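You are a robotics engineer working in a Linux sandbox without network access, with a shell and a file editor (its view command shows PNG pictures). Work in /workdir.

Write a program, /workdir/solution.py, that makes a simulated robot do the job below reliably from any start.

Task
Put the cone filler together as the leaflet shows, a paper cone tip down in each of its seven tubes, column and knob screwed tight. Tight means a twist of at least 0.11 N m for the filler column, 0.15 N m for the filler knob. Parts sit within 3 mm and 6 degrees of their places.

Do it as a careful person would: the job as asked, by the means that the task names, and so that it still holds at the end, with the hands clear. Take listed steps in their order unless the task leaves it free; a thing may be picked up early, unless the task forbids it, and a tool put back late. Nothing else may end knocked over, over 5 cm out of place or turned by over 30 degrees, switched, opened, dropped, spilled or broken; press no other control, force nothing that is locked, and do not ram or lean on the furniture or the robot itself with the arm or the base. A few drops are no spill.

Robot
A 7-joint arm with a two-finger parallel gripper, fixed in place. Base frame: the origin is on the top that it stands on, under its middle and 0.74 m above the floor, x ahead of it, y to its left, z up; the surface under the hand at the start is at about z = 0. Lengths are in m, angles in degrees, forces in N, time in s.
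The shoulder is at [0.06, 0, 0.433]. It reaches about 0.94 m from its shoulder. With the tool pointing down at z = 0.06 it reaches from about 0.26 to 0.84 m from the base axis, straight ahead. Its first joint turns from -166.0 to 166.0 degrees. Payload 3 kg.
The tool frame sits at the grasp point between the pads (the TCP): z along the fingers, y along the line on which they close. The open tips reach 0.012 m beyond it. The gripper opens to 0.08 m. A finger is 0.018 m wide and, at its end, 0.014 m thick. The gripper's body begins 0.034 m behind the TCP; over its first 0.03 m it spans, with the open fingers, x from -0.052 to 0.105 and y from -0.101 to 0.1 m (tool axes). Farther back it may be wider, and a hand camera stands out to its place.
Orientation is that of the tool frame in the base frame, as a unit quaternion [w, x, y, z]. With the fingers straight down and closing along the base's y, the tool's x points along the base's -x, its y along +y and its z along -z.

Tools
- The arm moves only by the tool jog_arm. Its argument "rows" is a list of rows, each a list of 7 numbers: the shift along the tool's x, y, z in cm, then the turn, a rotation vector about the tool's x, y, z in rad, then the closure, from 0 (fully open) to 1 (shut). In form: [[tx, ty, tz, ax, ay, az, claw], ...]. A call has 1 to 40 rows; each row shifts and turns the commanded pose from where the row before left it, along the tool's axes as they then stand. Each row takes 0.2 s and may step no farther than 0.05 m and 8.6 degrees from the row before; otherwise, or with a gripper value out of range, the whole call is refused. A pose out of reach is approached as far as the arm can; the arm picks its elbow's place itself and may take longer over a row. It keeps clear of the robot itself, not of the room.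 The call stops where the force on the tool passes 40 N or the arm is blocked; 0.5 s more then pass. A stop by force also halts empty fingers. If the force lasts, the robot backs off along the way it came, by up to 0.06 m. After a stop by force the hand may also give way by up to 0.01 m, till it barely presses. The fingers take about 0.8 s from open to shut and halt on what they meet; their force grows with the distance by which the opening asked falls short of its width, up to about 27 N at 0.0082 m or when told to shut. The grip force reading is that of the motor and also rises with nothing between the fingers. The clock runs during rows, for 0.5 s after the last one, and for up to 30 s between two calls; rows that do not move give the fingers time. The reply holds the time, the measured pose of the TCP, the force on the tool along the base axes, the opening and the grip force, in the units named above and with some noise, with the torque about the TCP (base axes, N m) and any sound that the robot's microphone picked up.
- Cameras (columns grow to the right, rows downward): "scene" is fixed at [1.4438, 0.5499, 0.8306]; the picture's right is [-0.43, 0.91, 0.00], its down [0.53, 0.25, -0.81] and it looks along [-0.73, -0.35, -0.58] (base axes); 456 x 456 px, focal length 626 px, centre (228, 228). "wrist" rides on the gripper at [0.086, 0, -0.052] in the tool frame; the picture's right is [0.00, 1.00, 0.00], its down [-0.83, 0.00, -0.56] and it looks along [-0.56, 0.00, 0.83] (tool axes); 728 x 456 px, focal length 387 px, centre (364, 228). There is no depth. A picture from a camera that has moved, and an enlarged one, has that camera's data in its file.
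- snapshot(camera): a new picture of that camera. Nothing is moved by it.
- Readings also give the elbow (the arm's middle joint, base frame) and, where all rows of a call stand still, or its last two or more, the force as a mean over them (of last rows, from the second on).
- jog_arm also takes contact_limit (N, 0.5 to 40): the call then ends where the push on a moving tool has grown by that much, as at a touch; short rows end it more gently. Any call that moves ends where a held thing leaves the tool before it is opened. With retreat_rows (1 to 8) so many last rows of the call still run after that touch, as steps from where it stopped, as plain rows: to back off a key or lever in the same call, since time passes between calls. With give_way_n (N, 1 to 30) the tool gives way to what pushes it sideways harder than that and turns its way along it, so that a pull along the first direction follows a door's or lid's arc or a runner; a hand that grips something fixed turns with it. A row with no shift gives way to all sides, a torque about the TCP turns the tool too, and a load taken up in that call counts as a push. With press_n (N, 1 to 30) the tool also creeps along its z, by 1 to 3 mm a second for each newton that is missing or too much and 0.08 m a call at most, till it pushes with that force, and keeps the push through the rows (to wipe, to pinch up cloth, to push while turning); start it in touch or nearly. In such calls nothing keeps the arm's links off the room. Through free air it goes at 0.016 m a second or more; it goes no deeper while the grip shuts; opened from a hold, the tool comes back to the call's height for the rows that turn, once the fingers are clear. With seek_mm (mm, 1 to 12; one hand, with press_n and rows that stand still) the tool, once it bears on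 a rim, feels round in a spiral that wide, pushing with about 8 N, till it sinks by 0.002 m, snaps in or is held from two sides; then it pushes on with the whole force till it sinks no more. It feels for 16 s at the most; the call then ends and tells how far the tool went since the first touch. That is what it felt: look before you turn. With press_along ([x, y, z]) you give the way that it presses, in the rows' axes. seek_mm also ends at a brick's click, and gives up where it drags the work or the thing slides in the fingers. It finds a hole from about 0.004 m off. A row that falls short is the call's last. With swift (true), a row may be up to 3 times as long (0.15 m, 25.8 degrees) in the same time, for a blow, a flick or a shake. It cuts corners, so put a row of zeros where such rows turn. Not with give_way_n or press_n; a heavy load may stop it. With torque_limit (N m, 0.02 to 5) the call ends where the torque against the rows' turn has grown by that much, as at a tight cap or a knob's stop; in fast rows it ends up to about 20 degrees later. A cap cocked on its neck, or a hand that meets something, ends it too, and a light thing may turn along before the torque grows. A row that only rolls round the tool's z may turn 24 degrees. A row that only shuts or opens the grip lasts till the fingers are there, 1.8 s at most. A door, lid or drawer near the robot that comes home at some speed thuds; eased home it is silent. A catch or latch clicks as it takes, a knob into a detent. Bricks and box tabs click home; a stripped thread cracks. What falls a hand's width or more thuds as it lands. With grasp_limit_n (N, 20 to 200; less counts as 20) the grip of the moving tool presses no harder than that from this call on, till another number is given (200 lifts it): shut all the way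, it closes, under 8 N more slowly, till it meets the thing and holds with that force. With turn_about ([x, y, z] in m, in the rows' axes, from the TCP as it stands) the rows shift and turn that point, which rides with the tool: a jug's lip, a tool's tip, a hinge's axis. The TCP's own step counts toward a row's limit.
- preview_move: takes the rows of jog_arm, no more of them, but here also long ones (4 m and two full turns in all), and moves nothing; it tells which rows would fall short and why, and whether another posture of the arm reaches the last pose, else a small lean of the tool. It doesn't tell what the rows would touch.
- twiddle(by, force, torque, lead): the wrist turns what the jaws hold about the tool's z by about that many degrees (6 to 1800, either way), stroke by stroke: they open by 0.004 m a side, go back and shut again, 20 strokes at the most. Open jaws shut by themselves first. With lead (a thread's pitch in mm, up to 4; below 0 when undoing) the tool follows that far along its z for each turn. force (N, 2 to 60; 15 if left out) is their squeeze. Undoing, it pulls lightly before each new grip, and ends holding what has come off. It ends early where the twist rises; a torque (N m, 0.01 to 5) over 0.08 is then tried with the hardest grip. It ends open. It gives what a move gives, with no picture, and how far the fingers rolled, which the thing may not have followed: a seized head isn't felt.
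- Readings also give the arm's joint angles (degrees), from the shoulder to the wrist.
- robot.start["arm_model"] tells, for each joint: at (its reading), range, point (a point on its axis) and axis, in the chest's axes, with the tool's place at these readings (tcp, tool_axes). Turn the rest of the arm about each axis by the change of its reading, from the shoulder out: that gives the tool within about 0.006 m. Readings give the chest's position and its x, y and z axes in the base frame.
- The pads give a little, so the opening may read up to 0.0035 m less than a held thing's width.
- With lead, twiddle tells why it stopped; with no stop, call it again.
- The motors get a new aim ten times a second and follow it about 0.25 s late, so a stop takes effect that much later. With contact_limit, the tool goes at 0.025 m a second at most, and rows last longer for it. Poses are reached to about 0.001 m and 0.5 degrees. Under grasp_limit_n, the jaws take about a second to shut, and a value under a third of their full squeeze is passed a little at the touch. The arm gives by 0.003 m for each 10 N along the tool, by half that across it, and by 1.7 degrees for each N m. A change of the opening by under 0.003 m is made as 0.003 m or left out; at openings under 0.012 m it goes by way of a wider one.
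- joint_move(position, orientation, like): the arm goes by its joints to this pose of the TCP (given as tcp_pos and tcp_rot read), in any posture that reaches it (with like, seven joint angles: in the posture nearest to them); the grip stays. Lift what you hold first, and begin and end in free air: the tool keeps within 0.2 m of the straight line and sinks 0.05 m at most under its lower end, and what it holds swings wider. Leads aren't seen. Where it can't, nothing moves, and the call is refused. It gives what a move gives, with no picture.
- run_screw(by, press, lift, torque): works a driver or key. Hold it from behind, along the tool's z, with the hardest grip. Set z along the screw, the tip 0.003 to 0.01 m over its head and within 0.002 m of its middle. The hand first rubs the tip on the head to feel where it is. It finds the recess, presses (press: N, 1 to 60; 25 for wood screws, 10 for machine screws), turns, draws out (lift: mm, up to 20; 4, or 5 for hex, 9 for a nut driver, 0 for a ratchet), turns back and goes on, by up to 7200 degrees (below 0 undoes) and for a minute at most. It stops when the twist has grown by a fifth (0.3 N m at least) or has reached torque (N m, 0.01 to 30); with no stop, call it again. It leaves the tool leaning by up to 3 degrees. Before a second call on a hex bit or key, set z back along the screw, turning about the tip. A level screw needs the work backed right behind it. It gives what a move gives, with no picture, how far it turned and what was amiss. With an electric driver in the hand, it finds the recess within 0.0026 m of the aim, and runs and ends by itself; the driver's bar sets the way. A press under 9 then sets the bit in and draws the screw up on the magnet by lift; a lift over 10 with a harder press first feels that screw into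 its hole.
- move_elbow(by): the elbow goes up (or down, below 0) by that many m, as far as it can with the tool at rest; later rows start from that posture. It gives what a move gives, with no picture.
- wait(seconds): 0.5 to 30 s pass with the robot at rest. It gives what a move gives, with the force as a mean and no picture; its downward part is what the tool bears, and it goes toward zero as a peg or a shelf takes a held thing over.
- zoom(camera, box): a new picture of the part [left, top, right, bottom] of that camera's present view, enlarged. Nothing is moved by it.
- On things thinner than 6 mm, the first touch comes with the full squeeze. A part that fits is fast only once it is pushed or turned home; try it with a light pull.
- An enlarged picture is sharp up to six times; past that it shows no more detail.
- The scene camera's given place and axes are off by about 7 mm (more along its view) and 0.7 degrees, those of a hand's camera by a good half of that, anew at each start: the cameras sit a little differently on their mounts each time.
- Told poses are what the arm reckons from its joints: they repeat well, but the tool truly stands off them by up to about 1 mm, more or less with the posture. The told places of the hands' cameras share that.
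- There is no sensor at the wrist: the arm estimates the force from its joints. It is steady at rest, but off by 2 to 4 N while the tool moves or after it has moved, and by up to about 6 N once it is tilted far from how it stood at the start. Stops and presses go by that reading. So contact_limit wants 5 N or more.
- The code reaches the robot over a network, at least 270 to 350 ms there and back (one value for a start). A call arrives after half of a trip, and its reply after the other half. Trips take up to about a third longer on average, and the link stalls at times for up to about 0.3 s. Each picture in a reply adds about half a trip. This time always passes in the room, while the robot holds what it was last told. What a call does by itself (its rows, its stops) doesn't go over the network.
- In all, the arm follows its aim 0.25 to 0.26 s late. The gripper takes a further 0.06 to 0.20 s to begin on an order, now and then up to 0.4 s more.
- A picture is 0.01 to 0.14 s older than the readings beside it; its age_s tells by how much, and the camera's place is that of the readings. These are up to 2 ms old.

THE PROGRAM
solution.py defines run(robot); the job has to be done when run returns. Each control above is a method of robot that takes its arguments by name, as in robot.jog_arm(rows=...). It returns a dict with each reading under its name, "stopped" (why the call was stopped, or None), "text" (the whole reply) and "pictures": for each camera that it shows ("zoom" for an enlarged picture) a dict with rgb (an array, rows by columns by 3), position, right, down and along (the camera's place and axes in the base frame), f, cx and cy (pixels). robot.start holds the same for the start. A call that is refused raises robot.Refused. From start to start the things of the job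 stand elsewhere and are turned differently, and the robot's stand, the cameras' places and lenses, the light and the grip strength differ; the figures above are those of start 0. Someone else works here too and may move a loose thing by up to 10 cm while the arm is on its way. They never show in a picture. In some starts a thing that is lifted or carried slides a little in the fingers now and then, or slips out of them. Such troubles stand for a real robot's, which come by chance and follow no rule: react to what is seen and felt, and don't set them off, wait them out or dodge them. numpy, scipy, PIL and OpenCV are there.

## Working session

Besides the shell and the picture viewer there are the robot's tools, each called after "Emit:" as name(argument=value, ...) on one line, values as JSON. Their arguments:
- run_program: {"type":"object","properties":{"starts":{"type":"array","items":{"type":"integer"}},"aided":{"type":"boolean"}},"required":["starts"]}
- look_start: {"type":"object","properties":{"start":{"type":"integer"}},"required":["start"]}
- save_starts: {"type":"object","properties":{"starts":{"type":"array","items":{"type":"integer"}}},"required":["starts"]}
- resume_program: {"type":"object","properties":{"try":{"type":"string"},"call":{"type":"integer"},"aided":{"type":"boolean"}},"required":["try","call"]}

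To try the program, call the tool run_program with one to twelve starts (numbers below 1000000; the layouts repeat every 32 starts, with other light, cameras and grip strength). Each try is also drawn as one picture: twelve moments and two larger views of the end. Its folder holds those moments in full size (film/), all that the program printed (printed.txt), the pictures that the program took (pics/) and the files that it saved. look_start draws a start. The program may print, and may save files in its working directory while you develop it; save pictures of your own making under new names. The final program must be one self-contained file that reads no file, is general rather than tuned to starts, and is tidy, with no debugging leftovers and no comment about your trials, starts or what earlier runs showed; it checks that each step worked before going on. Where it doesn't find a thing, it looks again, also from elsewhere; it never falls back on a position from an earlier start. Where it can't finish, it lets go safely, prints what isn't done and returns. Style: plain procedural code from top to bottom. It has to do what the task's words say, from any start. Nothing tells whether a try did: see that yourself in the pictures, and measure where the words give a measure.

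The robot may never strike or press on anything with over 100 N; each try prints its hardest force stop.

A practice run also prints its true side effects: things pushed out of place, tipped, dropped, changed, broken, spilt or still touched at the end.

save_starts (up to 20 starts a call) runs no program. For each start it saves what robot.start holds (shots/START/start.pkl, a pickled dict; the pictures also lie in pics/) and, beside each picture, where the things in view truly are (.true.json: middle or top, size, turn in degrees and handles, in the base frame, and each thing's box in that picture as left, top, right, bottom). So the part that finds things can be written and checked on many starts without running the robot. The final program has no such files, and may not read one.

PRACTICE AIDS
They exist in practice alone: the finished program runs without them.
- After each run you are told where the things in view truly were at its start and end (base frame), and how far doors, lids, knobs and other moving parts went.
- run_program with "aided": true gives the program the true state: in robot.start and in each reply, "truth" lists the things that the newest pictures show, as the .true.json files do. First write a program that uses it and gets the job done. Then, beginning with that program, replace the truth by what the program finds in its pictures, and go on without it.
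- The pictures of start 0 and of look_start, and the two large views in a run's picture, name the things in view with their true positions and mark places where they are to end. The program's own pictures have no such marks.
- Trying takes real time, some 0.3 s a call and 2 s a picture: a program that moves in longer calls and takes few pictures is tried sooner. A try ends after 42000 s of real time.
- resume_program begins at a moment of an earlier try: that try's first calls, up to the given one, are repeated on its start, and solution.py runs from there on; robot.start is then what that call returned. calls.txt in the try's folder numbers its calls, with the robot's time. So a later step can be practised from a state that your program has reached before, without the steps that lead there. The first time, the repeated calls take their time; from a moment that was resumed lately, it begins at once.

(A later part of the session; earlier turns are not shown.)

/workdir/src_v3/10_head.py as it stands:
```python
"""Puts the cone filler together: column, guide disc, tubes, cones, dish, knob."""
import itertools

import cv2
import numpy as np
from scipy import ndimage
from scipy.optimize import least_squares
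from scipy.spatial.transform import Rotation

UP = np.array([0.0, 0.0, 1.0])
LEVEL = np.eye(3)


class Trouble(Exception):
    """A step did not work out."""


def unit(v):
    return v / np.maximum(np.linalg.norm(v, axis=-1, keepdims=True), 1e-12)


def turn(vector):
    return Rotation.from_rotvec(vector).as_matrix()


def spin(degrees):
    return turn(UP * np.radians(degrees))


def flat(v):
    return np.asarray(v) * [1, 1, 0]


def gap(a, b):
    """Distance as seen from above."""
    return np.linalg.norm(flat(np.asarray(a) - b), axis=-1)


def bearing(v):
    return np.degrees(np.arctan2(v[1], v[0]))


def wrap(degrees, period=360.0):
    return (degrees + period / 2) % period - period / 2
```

```bash
cd /workdir && ls && ls dev && wc -l src/*.py && cat dev/mk.py && cat dev/y1.py
```

```text
dev
pics
runs
shots
solution.py
src
src_v1
src_v2
src_v3
start0
tmp
cg.py
dbg.py
e1.py
e10.py
e11.py
e12.py
e2.py
e3.py
e4.py
e5.py
e6.py
e7.py
e8.py
e9.py
ed.py
g1.py
g2.py
g3.py
g4.py
g5.py
g6.py
g7.py
g8.py
g9.py
geo.py
h1.py
h2.py
h3.py
h4.py
h5.py
h6.py
h7.py
kin.py
lg.sh
lib.py
mk.py
mont.py
p1.py
s1.py
s2.py
sh.sh
st.py
t1.py
t2.py
t3.py
t4.py
t5.py
t6.py
t7.py
t8.py
tr.py
v.py
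v2.py
x1.py
x10.py
x11.py
x12.py
x13.py
x14.py
x15.py
x16.py
x17.py
x18.py
x19.py
x2.py
x3.py
x4.py
x5.py
x6.py
x7.py
x8.py
x9.py
xlib.py
y1.py
   46 src/10_head.py
   58 src/20_shapes.py
  156 src/30_vision.py
  106 src/40_arm.py
  100 src/45_room.py
  157 src/50_motion.py
  143 src/60_survey.py
  224 src/70_work.py
  158 src/75_pick.py
  209 src/80_place.py
  105 src/85_stray.py
   86 src/90_run.py
 1548 total
import sys, glob, pickle, zlib, base64
s = ''.join(open(f).read() for f in sorted(glob.glob('/workdir/src/[0-9]*.py'))) + open('/workdir/dev/dbg.py').read() + (open('/workdir/dev/y1.py').read() if sys.argv[1] != 'y1' else '')
if len(sys.argv) > 2:
    f = glob.glob(f'/workdir/runs/{sys.argv[2]}*/mark_{sys.argv[3]}.pkl')[0]; b = open(f, 'rb').read()
    print(f, 'call', pickle.loads(b)[1]); s += '_STATE = %r\n' % base64.b64encode(zlib.compress(b))
open('/workdir/solution.py', 'w').write(s + open(f'/workdir/dev/{sys.argv[1]}.py').read())
_fit, _survey, _recover, _run0 = fit_part, survey, recover, run
def fit_part(job, kind, hole):
    log('STEP', kind, hole)
    try: _fit(job, kind, hole)
    except Trouble as t:
        log('TROUBLE', t); mark(job, 'trouble%d' % _CALLS[0]); raise
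    mark(job, '%s%s' % (kind, '' if hole is None else hole))
def survey(job):
    try: _survey(job)
    except Trouble as t:
        log('TROUBLE', t); raise
    mark(job, 'stock%d' % _CALLS[0] if job['setbacks'] else 'survey')
def go_on(job, first=0):
    for job['setbacks'] in range(first, PATIENCE):
        try:
            if job['setbacks']: recover(job); survey(job)
            assemble(job); print('done'); break
        except Trouble as trouble: print('Setback:', trouble)
def guarded(f):
    def g(robot):
        import traceback
        try: f(robot)
        except Exception: log(traceback.format_exc()); print('EXC', traceback.format_exc()[-400:])
    return g
run = guarded(lambda robot: _run0(_Counted(robot)))
```

```bash
cd /workdir && cat src/10_head.py src/20_shapes.py src/30_vision.py
```

```text
"""Puts the cone filler together: column, guide disc, tubes, cones, dish, knob."""
import contextlib
import itertools

import cv2
import numpy as np
from scipy import ndimage
from scipy.optimize import least_squares
from scipy.spatial.transform import Rotation

UP = np.array([0.0, 0.0, 1.0])
LEVEL = np.eye(3)


class Trouble(Exception):
    """A step did not work out."""


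def unit(v):
    return v / np.maximum(np.linalg.norm(v, axis=-1, keepdims=True), 1e-12)


def turn(vector):
    return Rotation.from_rotvec(vector).as_matrix()


def spin(degrees):
    return turn(UP * np.radians(degrees))


def flat(v):
    return np.asarray(v) * [1, 1, 0]


def gap(a, b):
    """Distance as seen from above."""
    return np.linalg.norm(flat(np.asarray(a) - b), axis=-1)


def bearing(v):
    return np.degrees(np.arctan2(v[1], v[0]))


def wrap(degrees, period=360.0):
    return (degrees + period / 2) % period - period / 2


# ---------------------------------------------------------------- the parts' shapes
# Every part is round. Its origin is the middle of its foot and its z is its axis. An outline is
# a table of edge points: place and tangent in a frame whose x faces the camera, and the offset
# of the hole that the point belongs to.

RING, PITCH = 0.043, 360 / 7
HOLES = np.array([spin(PITCH * k) @ [RING, 0, 0] for k in range(7)])
BASE_TOP = 0.022


def circle(z, radius, count, arc=(0, 360), offset=(0, 0, 0)):
    a = np.radians(arc[0] + (np.arange(count) + 0.5) / count * (arc[1] - arc[0]))
    c, s, o = np.cos(a), np.sin(a), np.zeros(count)
    return np.c_[radius * c, radius * s, o + z, -s, c, o, np.tile(offset, (count, 1))]


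def holes(z, radius, count, arc=(0, 360)):
    return np.vstack([circle(z, radius, count, arc, hole) for hole in HOLES])


def flanks(low, high, low_radius, high_radius, count):
    z, r, o = np.linspace(low, high, count), np.linspace(low_radius, high_radius, count), np.zeros(count)
    slope = (high_radius - low_radius) / (high - low)
    return np.vstack([np.c_[o, side * r, z, o, o + side * slope, o + 1, o, o, o] for side in (-1, 1)])


OUTLINE = {
    'base': np.vstack([circle(0.0208, 0.075, 40), holes(BASE_TOP, 0.0116, 12), holes(0.0202, 0.0101, 12)]),
    'disc': np.vstack([circle(0.004, 0.062, 24, (90, 270)), circle(0.0, 0.062, 16, (-80, 80)),
                       holes(0.0027, 0.0103, 6, (-75, 75)), holes(0.0, 0.0103, 6, (105, 255)),
                       circle(0.022, 0.0074, 12)]),
    'dish': np.vstack([circle(0.02, 0.0645, 24), circle(0.02, 0.06, 24), circle(0.026, 0.0043, 16),
                       circle(0.026, 0.015, 16), holes(0.010, 0.0091, 8), holes(0.008, 0.0071, 8)]),
    'knob': np.vstack([circle(0.023, 0.0157, 30, (70, 290)), circle(0.025, 0.0137, 20),
                       circle(0.0, 0.011, 6, (-40, 40))]),
    'column': np.vstack([circle(0.13, 0.003, 12), circle(0.1288, 0.004, 8, (90, 270)),
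                         flanks(0.099, 0.126, 0.004, 0.004, 8), flanks(0.045, 0.089, 0.007, 0.007, 12),
                         circle(0.093, 0.007, 8, (-70, 70)), circle(0.0942, 0.0058, 8, (-70, 70)),
                         circle(0.04, 0.0114, 10, (-100, 100)), circle(0.04, 0.007, 6, (-70, 70))]),
    'tube': np.vstack([circle(0.105, 0.0097, 28), circle(0.105, 0.0076, 12), circle(0.104, 0.0066, 12),
                       flanks(0.06, 0.1, 0.0097, 0.0097, 6)]),
    'cone': np.vstack([circle(0.109, 0.0055, 28), flanks(0.06, 0.103, 0.0046, 0.0059, 8)]),
}
# In the hand, slim parts show their whole length, with the floor of a tube and the filter of a cone.
HELD_OUTLINE = {
    **OUTLINE,
    'column': np.vstack([OUTLINE['column'], flanks(0.004, 0.036, 0.0119, 0.0119, 5),
                         circle(0.0, 0.0118, 10, (-70, 70)), circle(0.0115, 0.0118, 8, (-60, 60))]),
    'tube': np.vstack([circle(0.105, 0.0096, 28), circle(0.105, 0.0075, 20), flanks(0.012, 0.07, 0.0093, 0.0093, 7),
                       circle(0.001, 0.0094, 16, (-70, 70)), circle(0.0097, 0.0093, 8, (-45, 45))]),
    'cone': np.vstack([circle(0.109, 0.0056, 32), flanks(0.003, 0.08, 0.0029, 0.0053, 12),
                       circle(0.0, 0.0029, 12, (-70, 70)), circle(0.026, 0.0037, 12, (-70, 70))]),
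}
# Heights and radii along those parts that can lie on their side.
PROFILE = {'column': ([0, 0.04, 0.041, 0.093, 0.094, 0.13], [0.012, 0.012, 0.007, 0.007, 0.004, 0.004]),
           'tube': ([0, 0.105], [0.0094, 0.0094]), 'cone': ([0, 0.109], [0.0029, 0.0056]),
           'knob': ([0, 0.011, 0.012, 0.025], [0.011, 0.011, 0.0157, 0.0157])}

# ---------------------------------------------------------------- pictures

def make_view(picture, eye, axes, blind=()):
    """A picture with its camera and a field that holds the direction of its edges.

    blind lists clouds of points: what lies behind them in the picture is left out.
    """
    smooth = cv2.GaussianBlur(np.sqrt(picture['rgb'].astype(np.float32) + 4), (0, 0), 0.9)
    gx, gy = cv2.Sobel(smooth, cv2.CV_32F, 1, 0) / 8, cv2.Sobel(smooth, cv2.CV_32F, 0, 1) / 8
    xx, yy, xy = (gx * gx).sum(2), (gy * gy).sum(2), (gx * gy).sum(2)
    grain = float(np.sqrt(np.percentile(xx + yy, 40)))
    field = np.dstack([xx - yy, 2 * xy]) / (xx + yy + (0.08 + 2.5 * grain) ** 2)[..., None]
    view = {'rgb': picture['rgb'], 'smooth': smooth, 'field': field.astype(np.float32), 'grain': grain,
            'eye': eye, 'axes': axes, 'f': picture['f'], 'cx': picture['cx'], 'cy': picture['cy'],
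            'blind': blind, 'clear': np.pad(np.ones(np.array(xx.shape) - 4, np.float32), 2)}
    for cloud in blind:
        cv2.fillConvexPoly(view['clear'], cv2.convexHull(np.clip(project(view, cloud), -9000, 9000).astype(np.int32)), 0)
    return view


def told_axes(picture):
    return Rotation.from_matrix(np.array([picture['right'], picture['down'], picture['along']]).T).as_matrix()


def project(view, points):
    local = (points - view['eye']) @ view['axes']
    return local[..., :2] / np.maximum(local[..., 2:], 1e-3) * view['f'] + [view['cx'] - 0.5, view['cy'] - 0.5]


def sample(image, pixels):
    pixels = np.clip(pixels, -10, 10000).astype(np.float32)
    return cv2.remap(image, pixels[..., 0], pixels[..., 1], cv2.INTER_LINEAR, borderMode=cv2.BORDER_REPLICATE)


def inside(view, pixels):
    return sample(view['clear'], pixels).reshape(pixels.shape[:-1]) > 0.99


def trace(view, outline, places, frame):
    """Pixels and edge normals of an outline, for the part standing at each of these places."""
    axis = frame[:, 2]
    front = view['eye'] - places
    front = front - np.outer(front @ axis, axis)
    facing = np.stack([unit(front), np.cross(axis, unit(front)), np.broadcast_to(axis, front.shape)], 1)
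    sine = np.minimum(abs(outline[:, 1] * outline[:, 5]) / (np.linalg.norm(front, axis=1)[:, None] + 1e-9), 0.6)
    widened = outline[:, :3] * np.stack([1 + 0 * sine, (1 - sine ** 2) ** -0.5, 1 + 0 * sine], -1)
    points = places[:, None] + widened @ facing + outline[:, 6:] @ frame.T
    pixels = project(view, points)
    tangents = unit(project(view, points + outline[:, 3:6] @ facing * 1e-4) - pixels)
    return pixels, tangents[..., ::-1] * [1, -1]


def match(views, outline, places, frame=LEVEL):
    """How well the pictures' edges agree with the outline at each place: about 0 (not) to 1."""
    places = np.atleast_2d(places)
    total, weight = np.zeros(len(places)), np.zeros(len(places))
    for view in views:
        for first in range(0, len(places), 4000):
            batch = slice(first, first + 4000)
            pixels, n = trace(view, outline, places[batch], frame)
            field, seen = sample(view['field'], pixels), inside(view, pixels)
            agree = field[..., 0] * (n[..., 0] ** 2 - n[..., 1] ** 2) + field[..., 1] * 2 * n[..., 0] * n[..., 1]
            total[batch] += (agree * seen).mean(1)
            weight[batch] += seen.mean(1)
    return total / np.maximum(weight, 0.6 * len(views))


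def grid(middle, reach, step):
    ticks = np.arange(-round(reach / step), round(reach / step) + 1) * step
    x, y = np.meshgrid(ticks, ticks, indexing='ij')
    return np.stack([x, y, 0 * x], -1) + middle


def search(views, outline, places, frame=LEVEL):
    """The best of these places, with the best turn of a ring of holes: score, place, frame."""
    places, in_hole = places.reshape(-1, 3), outline[:, 6:].any(1)
    best = (-1.0, places[0], frame)
    if in_hole.any():
        places = places[np.argsort(-match(views, outline[~in_hole], places, frame))[:60]]
    for angle in np.arange(0, PITCH, PITCH / 17) if in_hole.any() else [0]:
        scores = match(views, outline, places, frame @ spin(angle))
        if scores.max() > best[0]:
            best = (scores.max(), places[scores.argmax()], frame @ spin(angle))
    return best


def nearest_edges(view, pixels, normals, reach):
    """For each pixel, the strongest edge nearby along its normal, and whether there is one."""
    steps = np.arange(-reach - 1, reach + 1.01, 0.5)
    profile = sample(view['smooth'], pixels[:, None] + normals[:, None] * steps[:, None])
    slope, steps = np.linalg.norm(profile[:, 2:] - profile[:, :-2], axis=2), steps[1:-1]
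    slope = ndimage.gaussian_filter1d(slope, 1.0, axis=1, mode='nearest')
    middle = slope[:, 1:-1]
    peak = (middle >= slope[:, :-2]) & (middle > slope[:, 2:]) & (middle > 0.05 + 1.5 * view['grain'])
    merit = np.where(peak, np.sqrt(middle) * np.exp(-(steps[1:-1] / reach) ** 2), 0)
    rows, k = np.arange(len(pixels)), merit.argmax(1) + 1
    a, b, c = slope[rows, k - 1], slope[rows, k], slope[rows, k + 1]
    shift = steps[k] + np.clip(0.25 * (a - c) / np.minimum(a - 2 * b + c, -1e-6), -0.25, 0.25)
    return pixels + normals * shift[:, None], (merit.max(1) > 0) & inside(view, pixels)


def fit_edges(scene, guess, spread, reaches=(4, 2.5, 1.5, 1.5)):
    """Adjusts numbers until the outlines that scene(numbers) lists lie on the pictures' edges.

    scene gives (view, outline, place, frame) entries; spread is how far off each guess may be.
    Returns the numbers and the share of the outlines' points that found their edge.
    """
    guess, spread = np.array(guess, float), np.array(spread, float)

    def traces(scaled):
        return [(view, *(part[0] for part in trace(view, outline, place[None], frame)))
                for view, outline, place, frame in scene(guess + scaled * spread)]

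    def misses(scaled):
        return np.concatenate([((pixels - edge) * normals).sum(1)[found] for (_, pixels, _), (normals, edge, found)
                               in zip(traces(scaled), targets)])

    def tempered(scaled):
        miss = misses(scaled) * 3 / reach
        return np.r_[np.sign(miss) * np.sqrt(np.log1p(miss ** 2)) * reach / 3, scaled * 0.5]

    scaled = np.zeros(len(guess))
    for reach in reaches:
        targets = [(normals, *nearest_edges(view, pixels, normals, reach)) for view, pixels, normals in traces(scaled)]
        scaled = least_squares(tempered, scaled, max_nfev=12).x
    shown = sum(inside(view, pixels).sum() for view, pixels, _ in traces(scaled))
    return guess + scaled * spread, (abs(misses(scaled)) < 1.0).sum() / max(shown, 1)


def refine(views, outline, place, frame=LEVEL, height_spread=3e-4):
    """A part's place and its turn about the upright, from a near guess: share of edges found, place, frame."""
    numbers, share = fit_edges(lambda v: [(view, outline, v[:3], spin(v[3]) @ frame) for view in views],
                               [*place, 0], [0.003, 0.003, height_spread, 3])
    return share, numbers[:3], spin(numbers[3]) @ frame


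def shrink(view, place, grain):
    """The view reduced so that a pixel spans about this length at the place."""
    scale = np.linalg.norm(place - view['eye']) / view['f'] / grain
    if scale > 0.85:
        return view
    rgb = cv2.resize(view['rgb'], None, fx=scale, fy=scale, interpolation=cv2.INTER_AREA)
    lens = {name: view[name] * scale for name in ('f', 'cx', 'cy')}
    return make_view({'rgb': rgb, **lens}, view['eye'], view['axes'], view['blind'])


def locate(views, outline, guess, reach, height_spread=3e-4):
    """Finds an upright part within reach of a guess: score, place, frame."""
    grain = 0.001 if abs(outline[:, :2]).max() > 0.03 else 0.0005
    coarse = [shrink(view, guess + UP * outline[:, 2].max(), grain) for view in views]
    _, place, frame = search(coarse, outline, grid(guess, reach, 1.5 * grain))
    _, place, frame = refine(coarse, outline, place, frame, height_spread)
    _, place, frame = refine(views, outline, place, frame, height_spread)
    return match(coarse, outline, place, frame)[0], place, frame
```

```bash
cd /workdir && cat src/40_arm.py src/45_room.py src/50_motion.py
```

```text
# ---------------------------------------------------------------- the arm
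# A stance is [x, y, z, heading, lean]: the hand camera faces the heading, and a lean turns the
# hand about the jaws' line so that the camera rises.

SHOULDER = np.array([0.06, 0.0, 0.433])
UPPER_ARM, ELBOW, FOREARM, WRIST, HAND = 0.316, 0.0825, 0.384, 0.088, 0.207
JOINT_RANGE = np.array([[-164, 164], [-99, 99], [-164, 164], [6, 174], [-164, 164], [-33, 179], [-209, 119]])
CAMERA_PLACE = np.array([0.086, 0.0, -0.052])
CAMERA_AXES = turn([0, np.radians(-34.25), 0]) @ spin(90)


def tip(degrees):
    return turn([0, np.radians(degrees), 0])


def tool_axes(stance):
    return spin(stance[3]) @ tip(180 + stance[4])


def stance_of(place, axes):
    return np.array([*place, bearing(axes[:, 1]) - 90, np.degrees(np.arctan2(axes[2, 0], -axes[2, 2]))])


def forward(q):
    """The tool's place and axes at these joint angles."""
    upper = spin(q[0]) @ tip(q[1]) @ spin(q[2])
    fore = upper @ tip(q[3])
    hand = fore @ spin(q[4]) @ tip(q[5])
    place = SHOULDER + upper @ [ELBOW, 0, UPPER_ARM] + fore @ [-ELBOW, 0, FOREARM] + hand @ [-WRIST, 0, HAND]
    return place, hand @ spin(q[6])


def postures(stance):
    """The joint angles that reach a stance, and how awkward each set of them is."""
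    def dot(a, b):
        return (a * b).sum(-1)

    def angle(axis, a, b):
        return np.arctan2(dot(axis, np.cross(a, b)), dot(a, b))

    x, y, z = tool_axes(stance).T
    q7, bend, side = (a.ravel() for a in np.meshgrid(np.radians(np.arange(-204, 115, 3)), [-1, 1], [-1, 1]))
    offset = np.outer(np.sin(q7), y) - np.outer(np.cos(q7), x)
    wrist = stance[:3] - HAND * z - WRIST * offset - SHOULDER
    first, second = np.hypot(UPPER_ARM, ELBOW), np.hypot(FOREARM, ELBOW)
    with np.errstate(invalid='ignore'):
        q4 = np.arccos((dot(wrist, wrist) - first ** 2 - second ** 2) / (2 * first * second))
        q4 += np.arctan2(ELBOW, UPPER_ARM) + np.arctan2(ELBOW, FOREARM)
        along = UPPER_ARM * np.cos(q4) + ELBOW * np.sin(q4) + FOREARM
        q6 = np.arctan2(dot(wrist, offset), wrist @ z) + bend * np.arccos(along / np.hypot(wrist @ z, dot(wrist, offset)))
        fore = np.outer(np.cos(q6), z) + np.sin(q6)[:, None] * offset
        hinge = unit(np.cross(wrist, fore))
        upper = np.cos(q4)[:, None] * fore - np.sin(q4)[:, None] * np.cross(hinge, fore)
        q1 = np.arctan2(side * upper[:, 1], side * upper[:, 0])
        q3 = angle(upper, np.c_[-np.sin(q1), np.cos(q1), 0 * q1], hinge)
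        q5 = angle(fore, hinge, np.cross(offset, z))
        q = np.degrees(np.c_[q1, side * np.arccos(upper[:, 2]), q3, q4, q5, q6, q7])
    room = np.minimum(q - JOINT_RANGE[:, 0], JOINT_RANGE[:, 1] - q)
    fine = (room > 1.5).all(1) & (gap(wrist, 0) > 0.15) & (upper[:, 2] > 0.02)
    strain = ((hinge[:, 2] / 0.5) ** 2 + (q[:, 2] / 90) ** 2 + (q[:, 4] / 55) ** 2 + np.exp(-room / 4).sum(1) * 3
              + np.exp((34 - q[:, 3]) / 6) + np.exp((q[:, 3] - 167) / 2.5) + np.exp((0.17 - gap(wrist, 0)) / 0.015))
    return q[fine], strain[fine]


def least_strain(stance):
    return postures(stance)[1].min(initial=np.inf)


def route(stances, start=None):
    """The smoothest run of postures through stances: its cost, and the joint angles."""
    layers = [postures(stance) for stance in stances]
    if start is not None:
        layers[0] = (np.array([start], float), np.zeros(1))
    if not all(len(q) for q, _ in layers):
        return np.inf, None
    cost, links = layers[0][1], []
    for (before, _), (after, strain) in zip(layers, layers[1:]):
        total = cost + (((after[:, None] - before) / 20) ** 2).sum(2)
        links.append(total.argmin(1))
        cost = total.min(1) + (strain + (after[:, 2] / 45) ** 2) * (3 if after is layers[-1][0] else 0.3)
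    chosen = [cost.argmin()]
    for link in links[::-1]:
        chosen.append(link[chosen[-1]])
    return cost.min(), np.array([q[k] for (q, _), k in zip(layers, chosen[::-1])])


def between(a, b):
    count = max(1, int(np.ceil(max(np.linalg.norm((b - a)[:3]) / 0.04, abs(b - a)[3:].max() / 15))))
    return list(np.linspace(a, b, count + 1)[1:])


def way_up(stance, height):
    """Stances that lead straight up, and toward easier reach only where the arm needs it."""
    path = [np.array(stance, float)]
    while path[-1][2] < height - 0.005:
        step = path[-1].copy()
        step[2] = min(height, step[2] + 0.03)
        outward = flat(step[:3] - SHOULDER)
        allowed = max(4, least_strain(path[-1]) - 0.5)
        for _ in range(8):
            if least_strain(step) <= allowed:
                break
            step[:3] += 0.01 * unit(outward) * np.sign(0.5 - np.linalg.norm(outward))
        path.append(step)
    return path


# ---------------------------------------------------------------- room for the hand

# Radius and height of the cylinders that make up each part, and of the holder round a slim one.
BULK = {'base': [(0.075, BASE_TOP)], 'disc': [(0.062, 0.004), (0.015, 0.022)],
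        'dish': [(0.0645, 0.02), (0.015, 0.026)], 'knob': [(0.016, 0.025)],
        'column': [(0.012, 0.04), (0.007, 0.093), (0.004, 0.13)], 'tube': [(0.0095, 0.105)], 'cone': [(0.006, 0.109)]}
HOLDER = (0.04, 0.028)
SLIM, SCREWED = ('column', 'tube', 'cone'), ('column', 'knob')
# Boxes in the tool's frame, as least and most x, y (mirrored) and z.
HAND_BOXES = np.array([[[-0.024, 0, -0.05], [0.024, 0.102, -0.034]], [[-0.033, 0, -0.11], [0.033, 0.102, -0.045]],
                       [[-0.053, 0, -0.11], [0, 0.024, -0.034]], [[0, 0, -0.11], [0.11, 0.065, -0.036]],
                       [[-0.06, 0, -0.26], [0.06, 0.06, -0.1]]])
FINGER_BOXES = np.array([[[-0.009, 0, -0.004], [0.009, 0.015, 0.012]], [[-0.0105, 0, -0.034], [0.0105, 0.026, -0.004]]])


def pillar(place, radius, top):
    """Points on an upright cylinder that reaches from the table to a height."""
    rings = [(z, radius) for z in np.arange(top, 0, -0.012)] + [(top, r) for r in np.arange(radius - 0.012, 0, -0.012)]
    return np.vstack([circle(z, r, max(8, int(r * 700)))[:, :3] for z, r in rings]) + flat(place)


def robot_stand():
    x, y, z = np.meshgrid(np.arange(-0.2, 0.151, 0.014), np.arange(-0.14, 0.21, 0.014), [0.02, 0.06, 0.1])
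    return np.vstack([np.c_[x.ravel(), y.ravel(), z.ravel()], pillar(SHOULDER, 0.075, 0.5)])


def is_lying(part):
    return part['frame'][2, 2] < 0.5


def footprint(part):
    """The upright cylinders that take in a part: middle, radius and top of each."""
    bulk = BULK[part['kind']]
    if is_lying(part):
        return [(part['place'] + part['frame'][:, 2] * along, bulk[0][0], 2 * bulk[0][0])
                for along in np.arange(0.005, bulk[-1][1], 0.01)]
    return [(part['place'], radius, part['place'][2] + height) for radius, height in bulk]


def holder(part):
    """The cylinder that takes in the rack round a part, if it stands in one."""
    return [(part['place'], *HOLDER)] if part['kind'] in SLIM and part['state'] == 'loose' else []


def obstacles(job, but=()):
    """Points on all that stands about, but for some parts."""
    cylinders = [cylinder for part in job['parts'] for cylinder in holder(part)]
    for part in job['parts']:
        if part['state'] != 'held' and not any(part is other for other in but):
            cylinders += footprint(part)
    return np.vstack([job['fixed'], *(pillar(*cylinder) for cylinder in cylinders)])


def around(points, place):
    return points[gap(points, place) < 0.3]


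def box_gap(points, boxes):
    beyond = np.maximum(boxes[:, None, 0] - points, points - boxes[:, None, 1])
    return (np.linalg.norm(np.maximum(beyond, 0), axis=2) + np.minimum(beyond.max(2), 0)).min(initial=1.0)


def hand_room(place, axes, opening, points):
    """How far the hand's body, and how far the fingers, are from the points and the table."""
    local = (points - place) @ axes
    local[:, 1] = abs(local[:, 1])
    lowest = place[2] + (HAND_BOXES * axes[2]).min(1).sum(1).min()
    return min(box_gap(local, HAND_BOXES), lowest), box_gap(local, FINGER_BOXES + [0, opening / 2, 0])


def crowding(stance, opening, points):
    """A cost that soars as the hand, the fingers or the wrist come near the points or the table."""
    q, strain = postures(stance)
    if not len(q):
        return np.inf
    axes, roll = tool_axes(stance), np.radians(q[strain.argmin(), 6])
    wrist = stance[:3] + axes @ [WRIST * np.cos(roll), -WRIST * np.sin(roll), -HAND]
    hand, fingers = hand_room(stance[:3], axes, opening, points)
    hand = min(hand, wrist[2] - 0.075, np.linalg.norm(points - wrist, axis=1).min(initial=1.0) - 0.075)
    return strain.min() + sum(3 * np.exp(-room / 0.012) + 30 * np.exp(-room / 0.002) for room in (hand, fingers))


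def leeway(job, place, axes, points):
    """How far the hand at a pose, with what it holds, is from the points."""
    points = points[np.linalg.norm(points - place, axis=1) < 0.25]
    room = min(hand_room(place, axes, job['reply']['gripper_width'], points))
    if job['held']:
        foot, frame = held_pose(job, (place, axes))
        local, bulk = (points - foot) @ frame, BULK[job['held']['kind']]
        beyond = np.maximum([gap(local, 0) - bulk[0][0], np.maximum(-local[:, 2], local[:, 2] - bulk[-1][1])], 0)
        room = min(room, np.hypot(*beyond).min(initial=1.0))
    return room


def held_pose(job, tool=None):
    """Place and frame of the part in the hand."""
    place, axes = tool or (job['place'], job['axes'])
    return place + axes @ job['held']['offset'], axes @ job['held']['turn']


# ---------------------------------------------------------------- moving
# The job's state is one dict: the robot, its last readings, its aim, and all that was found.

CRUISE_HEIGHT = 0.185


def take_readings(job, reply, aim=None):
    """Notes a reply. The aim is kept where the arm got there, else it is where the arm is."""
    w, x, y, z = reply['tcp_rot']
    job['reply'] = reply
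    job['place'], job['axes'] = np.array(reply['tcp_pos'], float), Rotation.from_quat([x, y, z, w]).as_matrix()
    arrived = (aim is not None and not reply['stopped'] and np.linalg.norm(aim[0] - job['place']) < 0.003
               and Rotation.from_matrix(aim[1].T @ job['axes']).magnitude() < 0.03)
    job['aim'] = aim if arrived else (job['place'], job['axes'])
    if job['held'] and ('left the tool' in str(reply['stopped']) or reply['gripper_width'] < 0.002):
        lose(job, job['held'], 'slipped out of the fingers')
    return arrived


def lose(job, part, how):
    """Strikes a part off the list and reports what became of it."""
    job['held'], job['parts'] = None, [other for other in job['parts'] if other is not part]
    raise Trouble(f"the {part['kind']} {how}")


def move(job, place, axes=None, step=0.03, **options):
    """Goes straight to a pose; tells whether it got there."""
    start, start_axes = job['aim']
    axes = start_axes if axes is None else axes
    twist = Rotation.from_matrix(start_axes.T @ axes).as_rotvec()
    count = int(np.clip(np.ceil(max(np.linalg.norm(place - start) / step, np.linalg.norm(twist) / 0.13)), 1, 40))
    rows = [[*((start_axes @ turn(twist * k / count)).T @ (place - start) * 100 / count), *(twist / count), job['claw']]
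            for k in range(count)]
    return take_readings(job, job['robot'].jog_arm(rows=np.array(rows).tolist(), **options), (np.array(place), axes))


def rise(job, height):
    return move(job, job['aim'][0] + UP * height, step=0.015)


def set_jaws(job, opening, **options):
    """Drives the jaws to an opening; returns the one that they reached."""
    job['claw'] = float(np.clip(1 - opening / 0.08, 0, 1))
    take_readings(job, job['robot'].jog_arm(rows=[[0] * 6 + [job['claw']]], **options), job['aim'])
    return job['reply']['gripper_width']


def way_to(job, goal, height, points):
    """Stances and joint angles up to a height (or higher, to clear the points), across, and down to the goal."""
    start, best = stance_of(*job['aim']), (np.inf, None, None)
    near = start[3] + wrap(goal[3] - start[3])
    for extra in (0, 0.05, 0.1, 0.16):
        if best[0] < extra * 200:
            break
        up = way_up(start, height + extra)
        for heading in (near, near - np.copysign(360, near - start[3])):
            down = way_up([*goal[:3], heading, goal[4]], height + extra)[::-1]
            middle = (up[-1] + down[0]) / 2
            outward = flat(middle[:3] - SHOULDER)
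            middle[:3] += unit(outward) * max(0, 0.42 - np.linalg.norm(outward))
            for across in (between(up[-1], down[0]), between(up[-1], middle) + between(middle, down[0])):
                path = up + across + down[1:]
                cost, q = route(path, job['reply']['joint angles'])
                cost += extra * 200
                if cost < best[0]:
                    rooms = np.array([leeway(job, s[:3], tool_axes(s), points) for s in path])
                    cost += (100 * np.exp(-np.maximum(rooms[1:-1], -0.01) / 0.006)).sum()
                if cost < best[0]:
                    best = (cost, path, q)
    log('way', round(best[0], 1), best[1] and round(max(s[2] for s in best[1]), 3), best[1] and mm(min(leeway(job, s[:3], tool_axes(s), points) for s in best[1])))
    return best[1:]


def follow(job, path, joints, points):
    """Runs along a route by joint moves, each as long as stays close to it or well clear of the points."""
    def is_safe(a, b):
        for k in range(a + 1, b):
            place, axes = forward(joints[a] + (k - a) / (b - a) * (joints[b] - joints[a]))
            end = place + 0.1 * axes[:, 2]
            line = np.array([s[:3] + 0.1 * tool_axes(s)[:, 2] for s in np.linspace(path[k - 1], path[k + 1], 9)])
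            astray = np.linalg.norm(line - end, axis=1).min()
            if astray > 0.006 and (astray > 0.08 or end[2] < line[:, 2].min() - 0.015 or place[2] < CRUISE_HEIGHT - 0.02
                                   or leeway(job, place, axes, points) < 0.02):
                return False
        return True

    at, farthest = 0, len(path) - 1
    while at < len(path) - 1:
        to = next(k for k in range(farthest, at, -1) if is_safe(at, k))
        place, axes = path[to][:3], tool_axes(path[to])
        try:
            reply = job['robot'].joint_move(position=place.tolist(), like=joints[to].tolist(),
                                            orientation=np.roll(Rotation.from_matrix(axes).as_quat(), 1).tolist())
            arrived = take_readings(job, reply, (place, axes))
        except job['robot'].Refused:
            if to > at + 1:
                farthest = (at + to) // 2
                continue
            arrived = move(job, place, axes)
        if not arrived or abs(joints[to] - job['reply']['joint angles']).max() > 40:
            return arrived and to == len(path) - 1
        at, farthest = to, len(path) - 1
    return True


def travel(job, goal, height=None):
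    """Goes to a stance by way of a height, with a new plan if the arm leaves the first; tells whether it got there."""
    if height is None:
        height = CRUISE_HEIGHT + (np.linalg.norm(job['held']['offset']) if job['held'] else 0.015)
    points = obstacles(job)
    for _ in range(2 if least_strain(goal) < np.inf else 0):
        path, joints = way_to(job, goal, height, points)
        if path is None or follow(job, path, joints, points):
            return path is not None
    return False


def camera_pose(place, axes, mount):
    """Where the hand camera is; mount is its shift and turn from the told seat."""
    return place + axes @ (CAMERA_PLACE + mount[:3]), axes @ turn(mount[3:]) @ CAMERA_AXES


def facing(target, heading, lean, distance):
    """The stance in which the hand camera has the target in its middle."""
    axes = tool_axes([0, 0, 0, heading, lean])
    return np.array([*(target - axes @ (CAMERA_AXES[:, 2] * distance + CAMERA_PLACE)), heading, lean])


def look(job, at=None, enlarge=1.0):
    """A hand camera view, enlarged about a point if one is given. It is blind behind the fingers."""
    if at is None:
        picture = job['robot'].snapshot(camera='wrist')['pictures']['wrist']
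    else:
        lens = job['robot'].start['pictures']['wrist']
        half = np.array([lens['cx'], lens['cy']])
        eye, axes = camera_pose(job['place'], job['axes'], job['mount'])
        middle = project({**lens, 'eye': eye, 'axes': axes}, at)
        middle = np.clip(middle, half / enlarge, 2 * half - half / enlarge)
        box = np.r_[middle - half / enlarge, middle + half / enlarge]
        picture = job['robot'].zoom(camera='wrist', box=box.tolist())['pictures']['zoom']
    place, axes = job['place'], told_axes(picture) @ CAMERA_AXES.T
    corners = np.array([corner for box in FINGER_BOXES for corner in itertools.product(*box.T)])
    corners[:, 1] += job['reply']['gripper_width'] / 2 + 0.001
    fingers = [place + (corners * [1, side, 1]) @ axes.T for side in (-1, 1)]
    return {**make_view(picture, *camera_pose(place, axes, job['mount']), fingers), 'tool': (place, axes)}


def past_held(job, view):
    """The view, also blind behind the part in the hand."""
    if not job['held']:
        return view
    foot, frame = held_pose(job, view['tool'])
    bulk = BULK[job['held']['kind']]
    hull = np.vstack([circle(z, radius + 0.001, 24)[:, :3] for radius, top in bulk for z in (0, top)])
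    return {**view, **make_view(view, view['eye'], view['axes'], view['blind'] + [foot + hull @ frame.T])}
```

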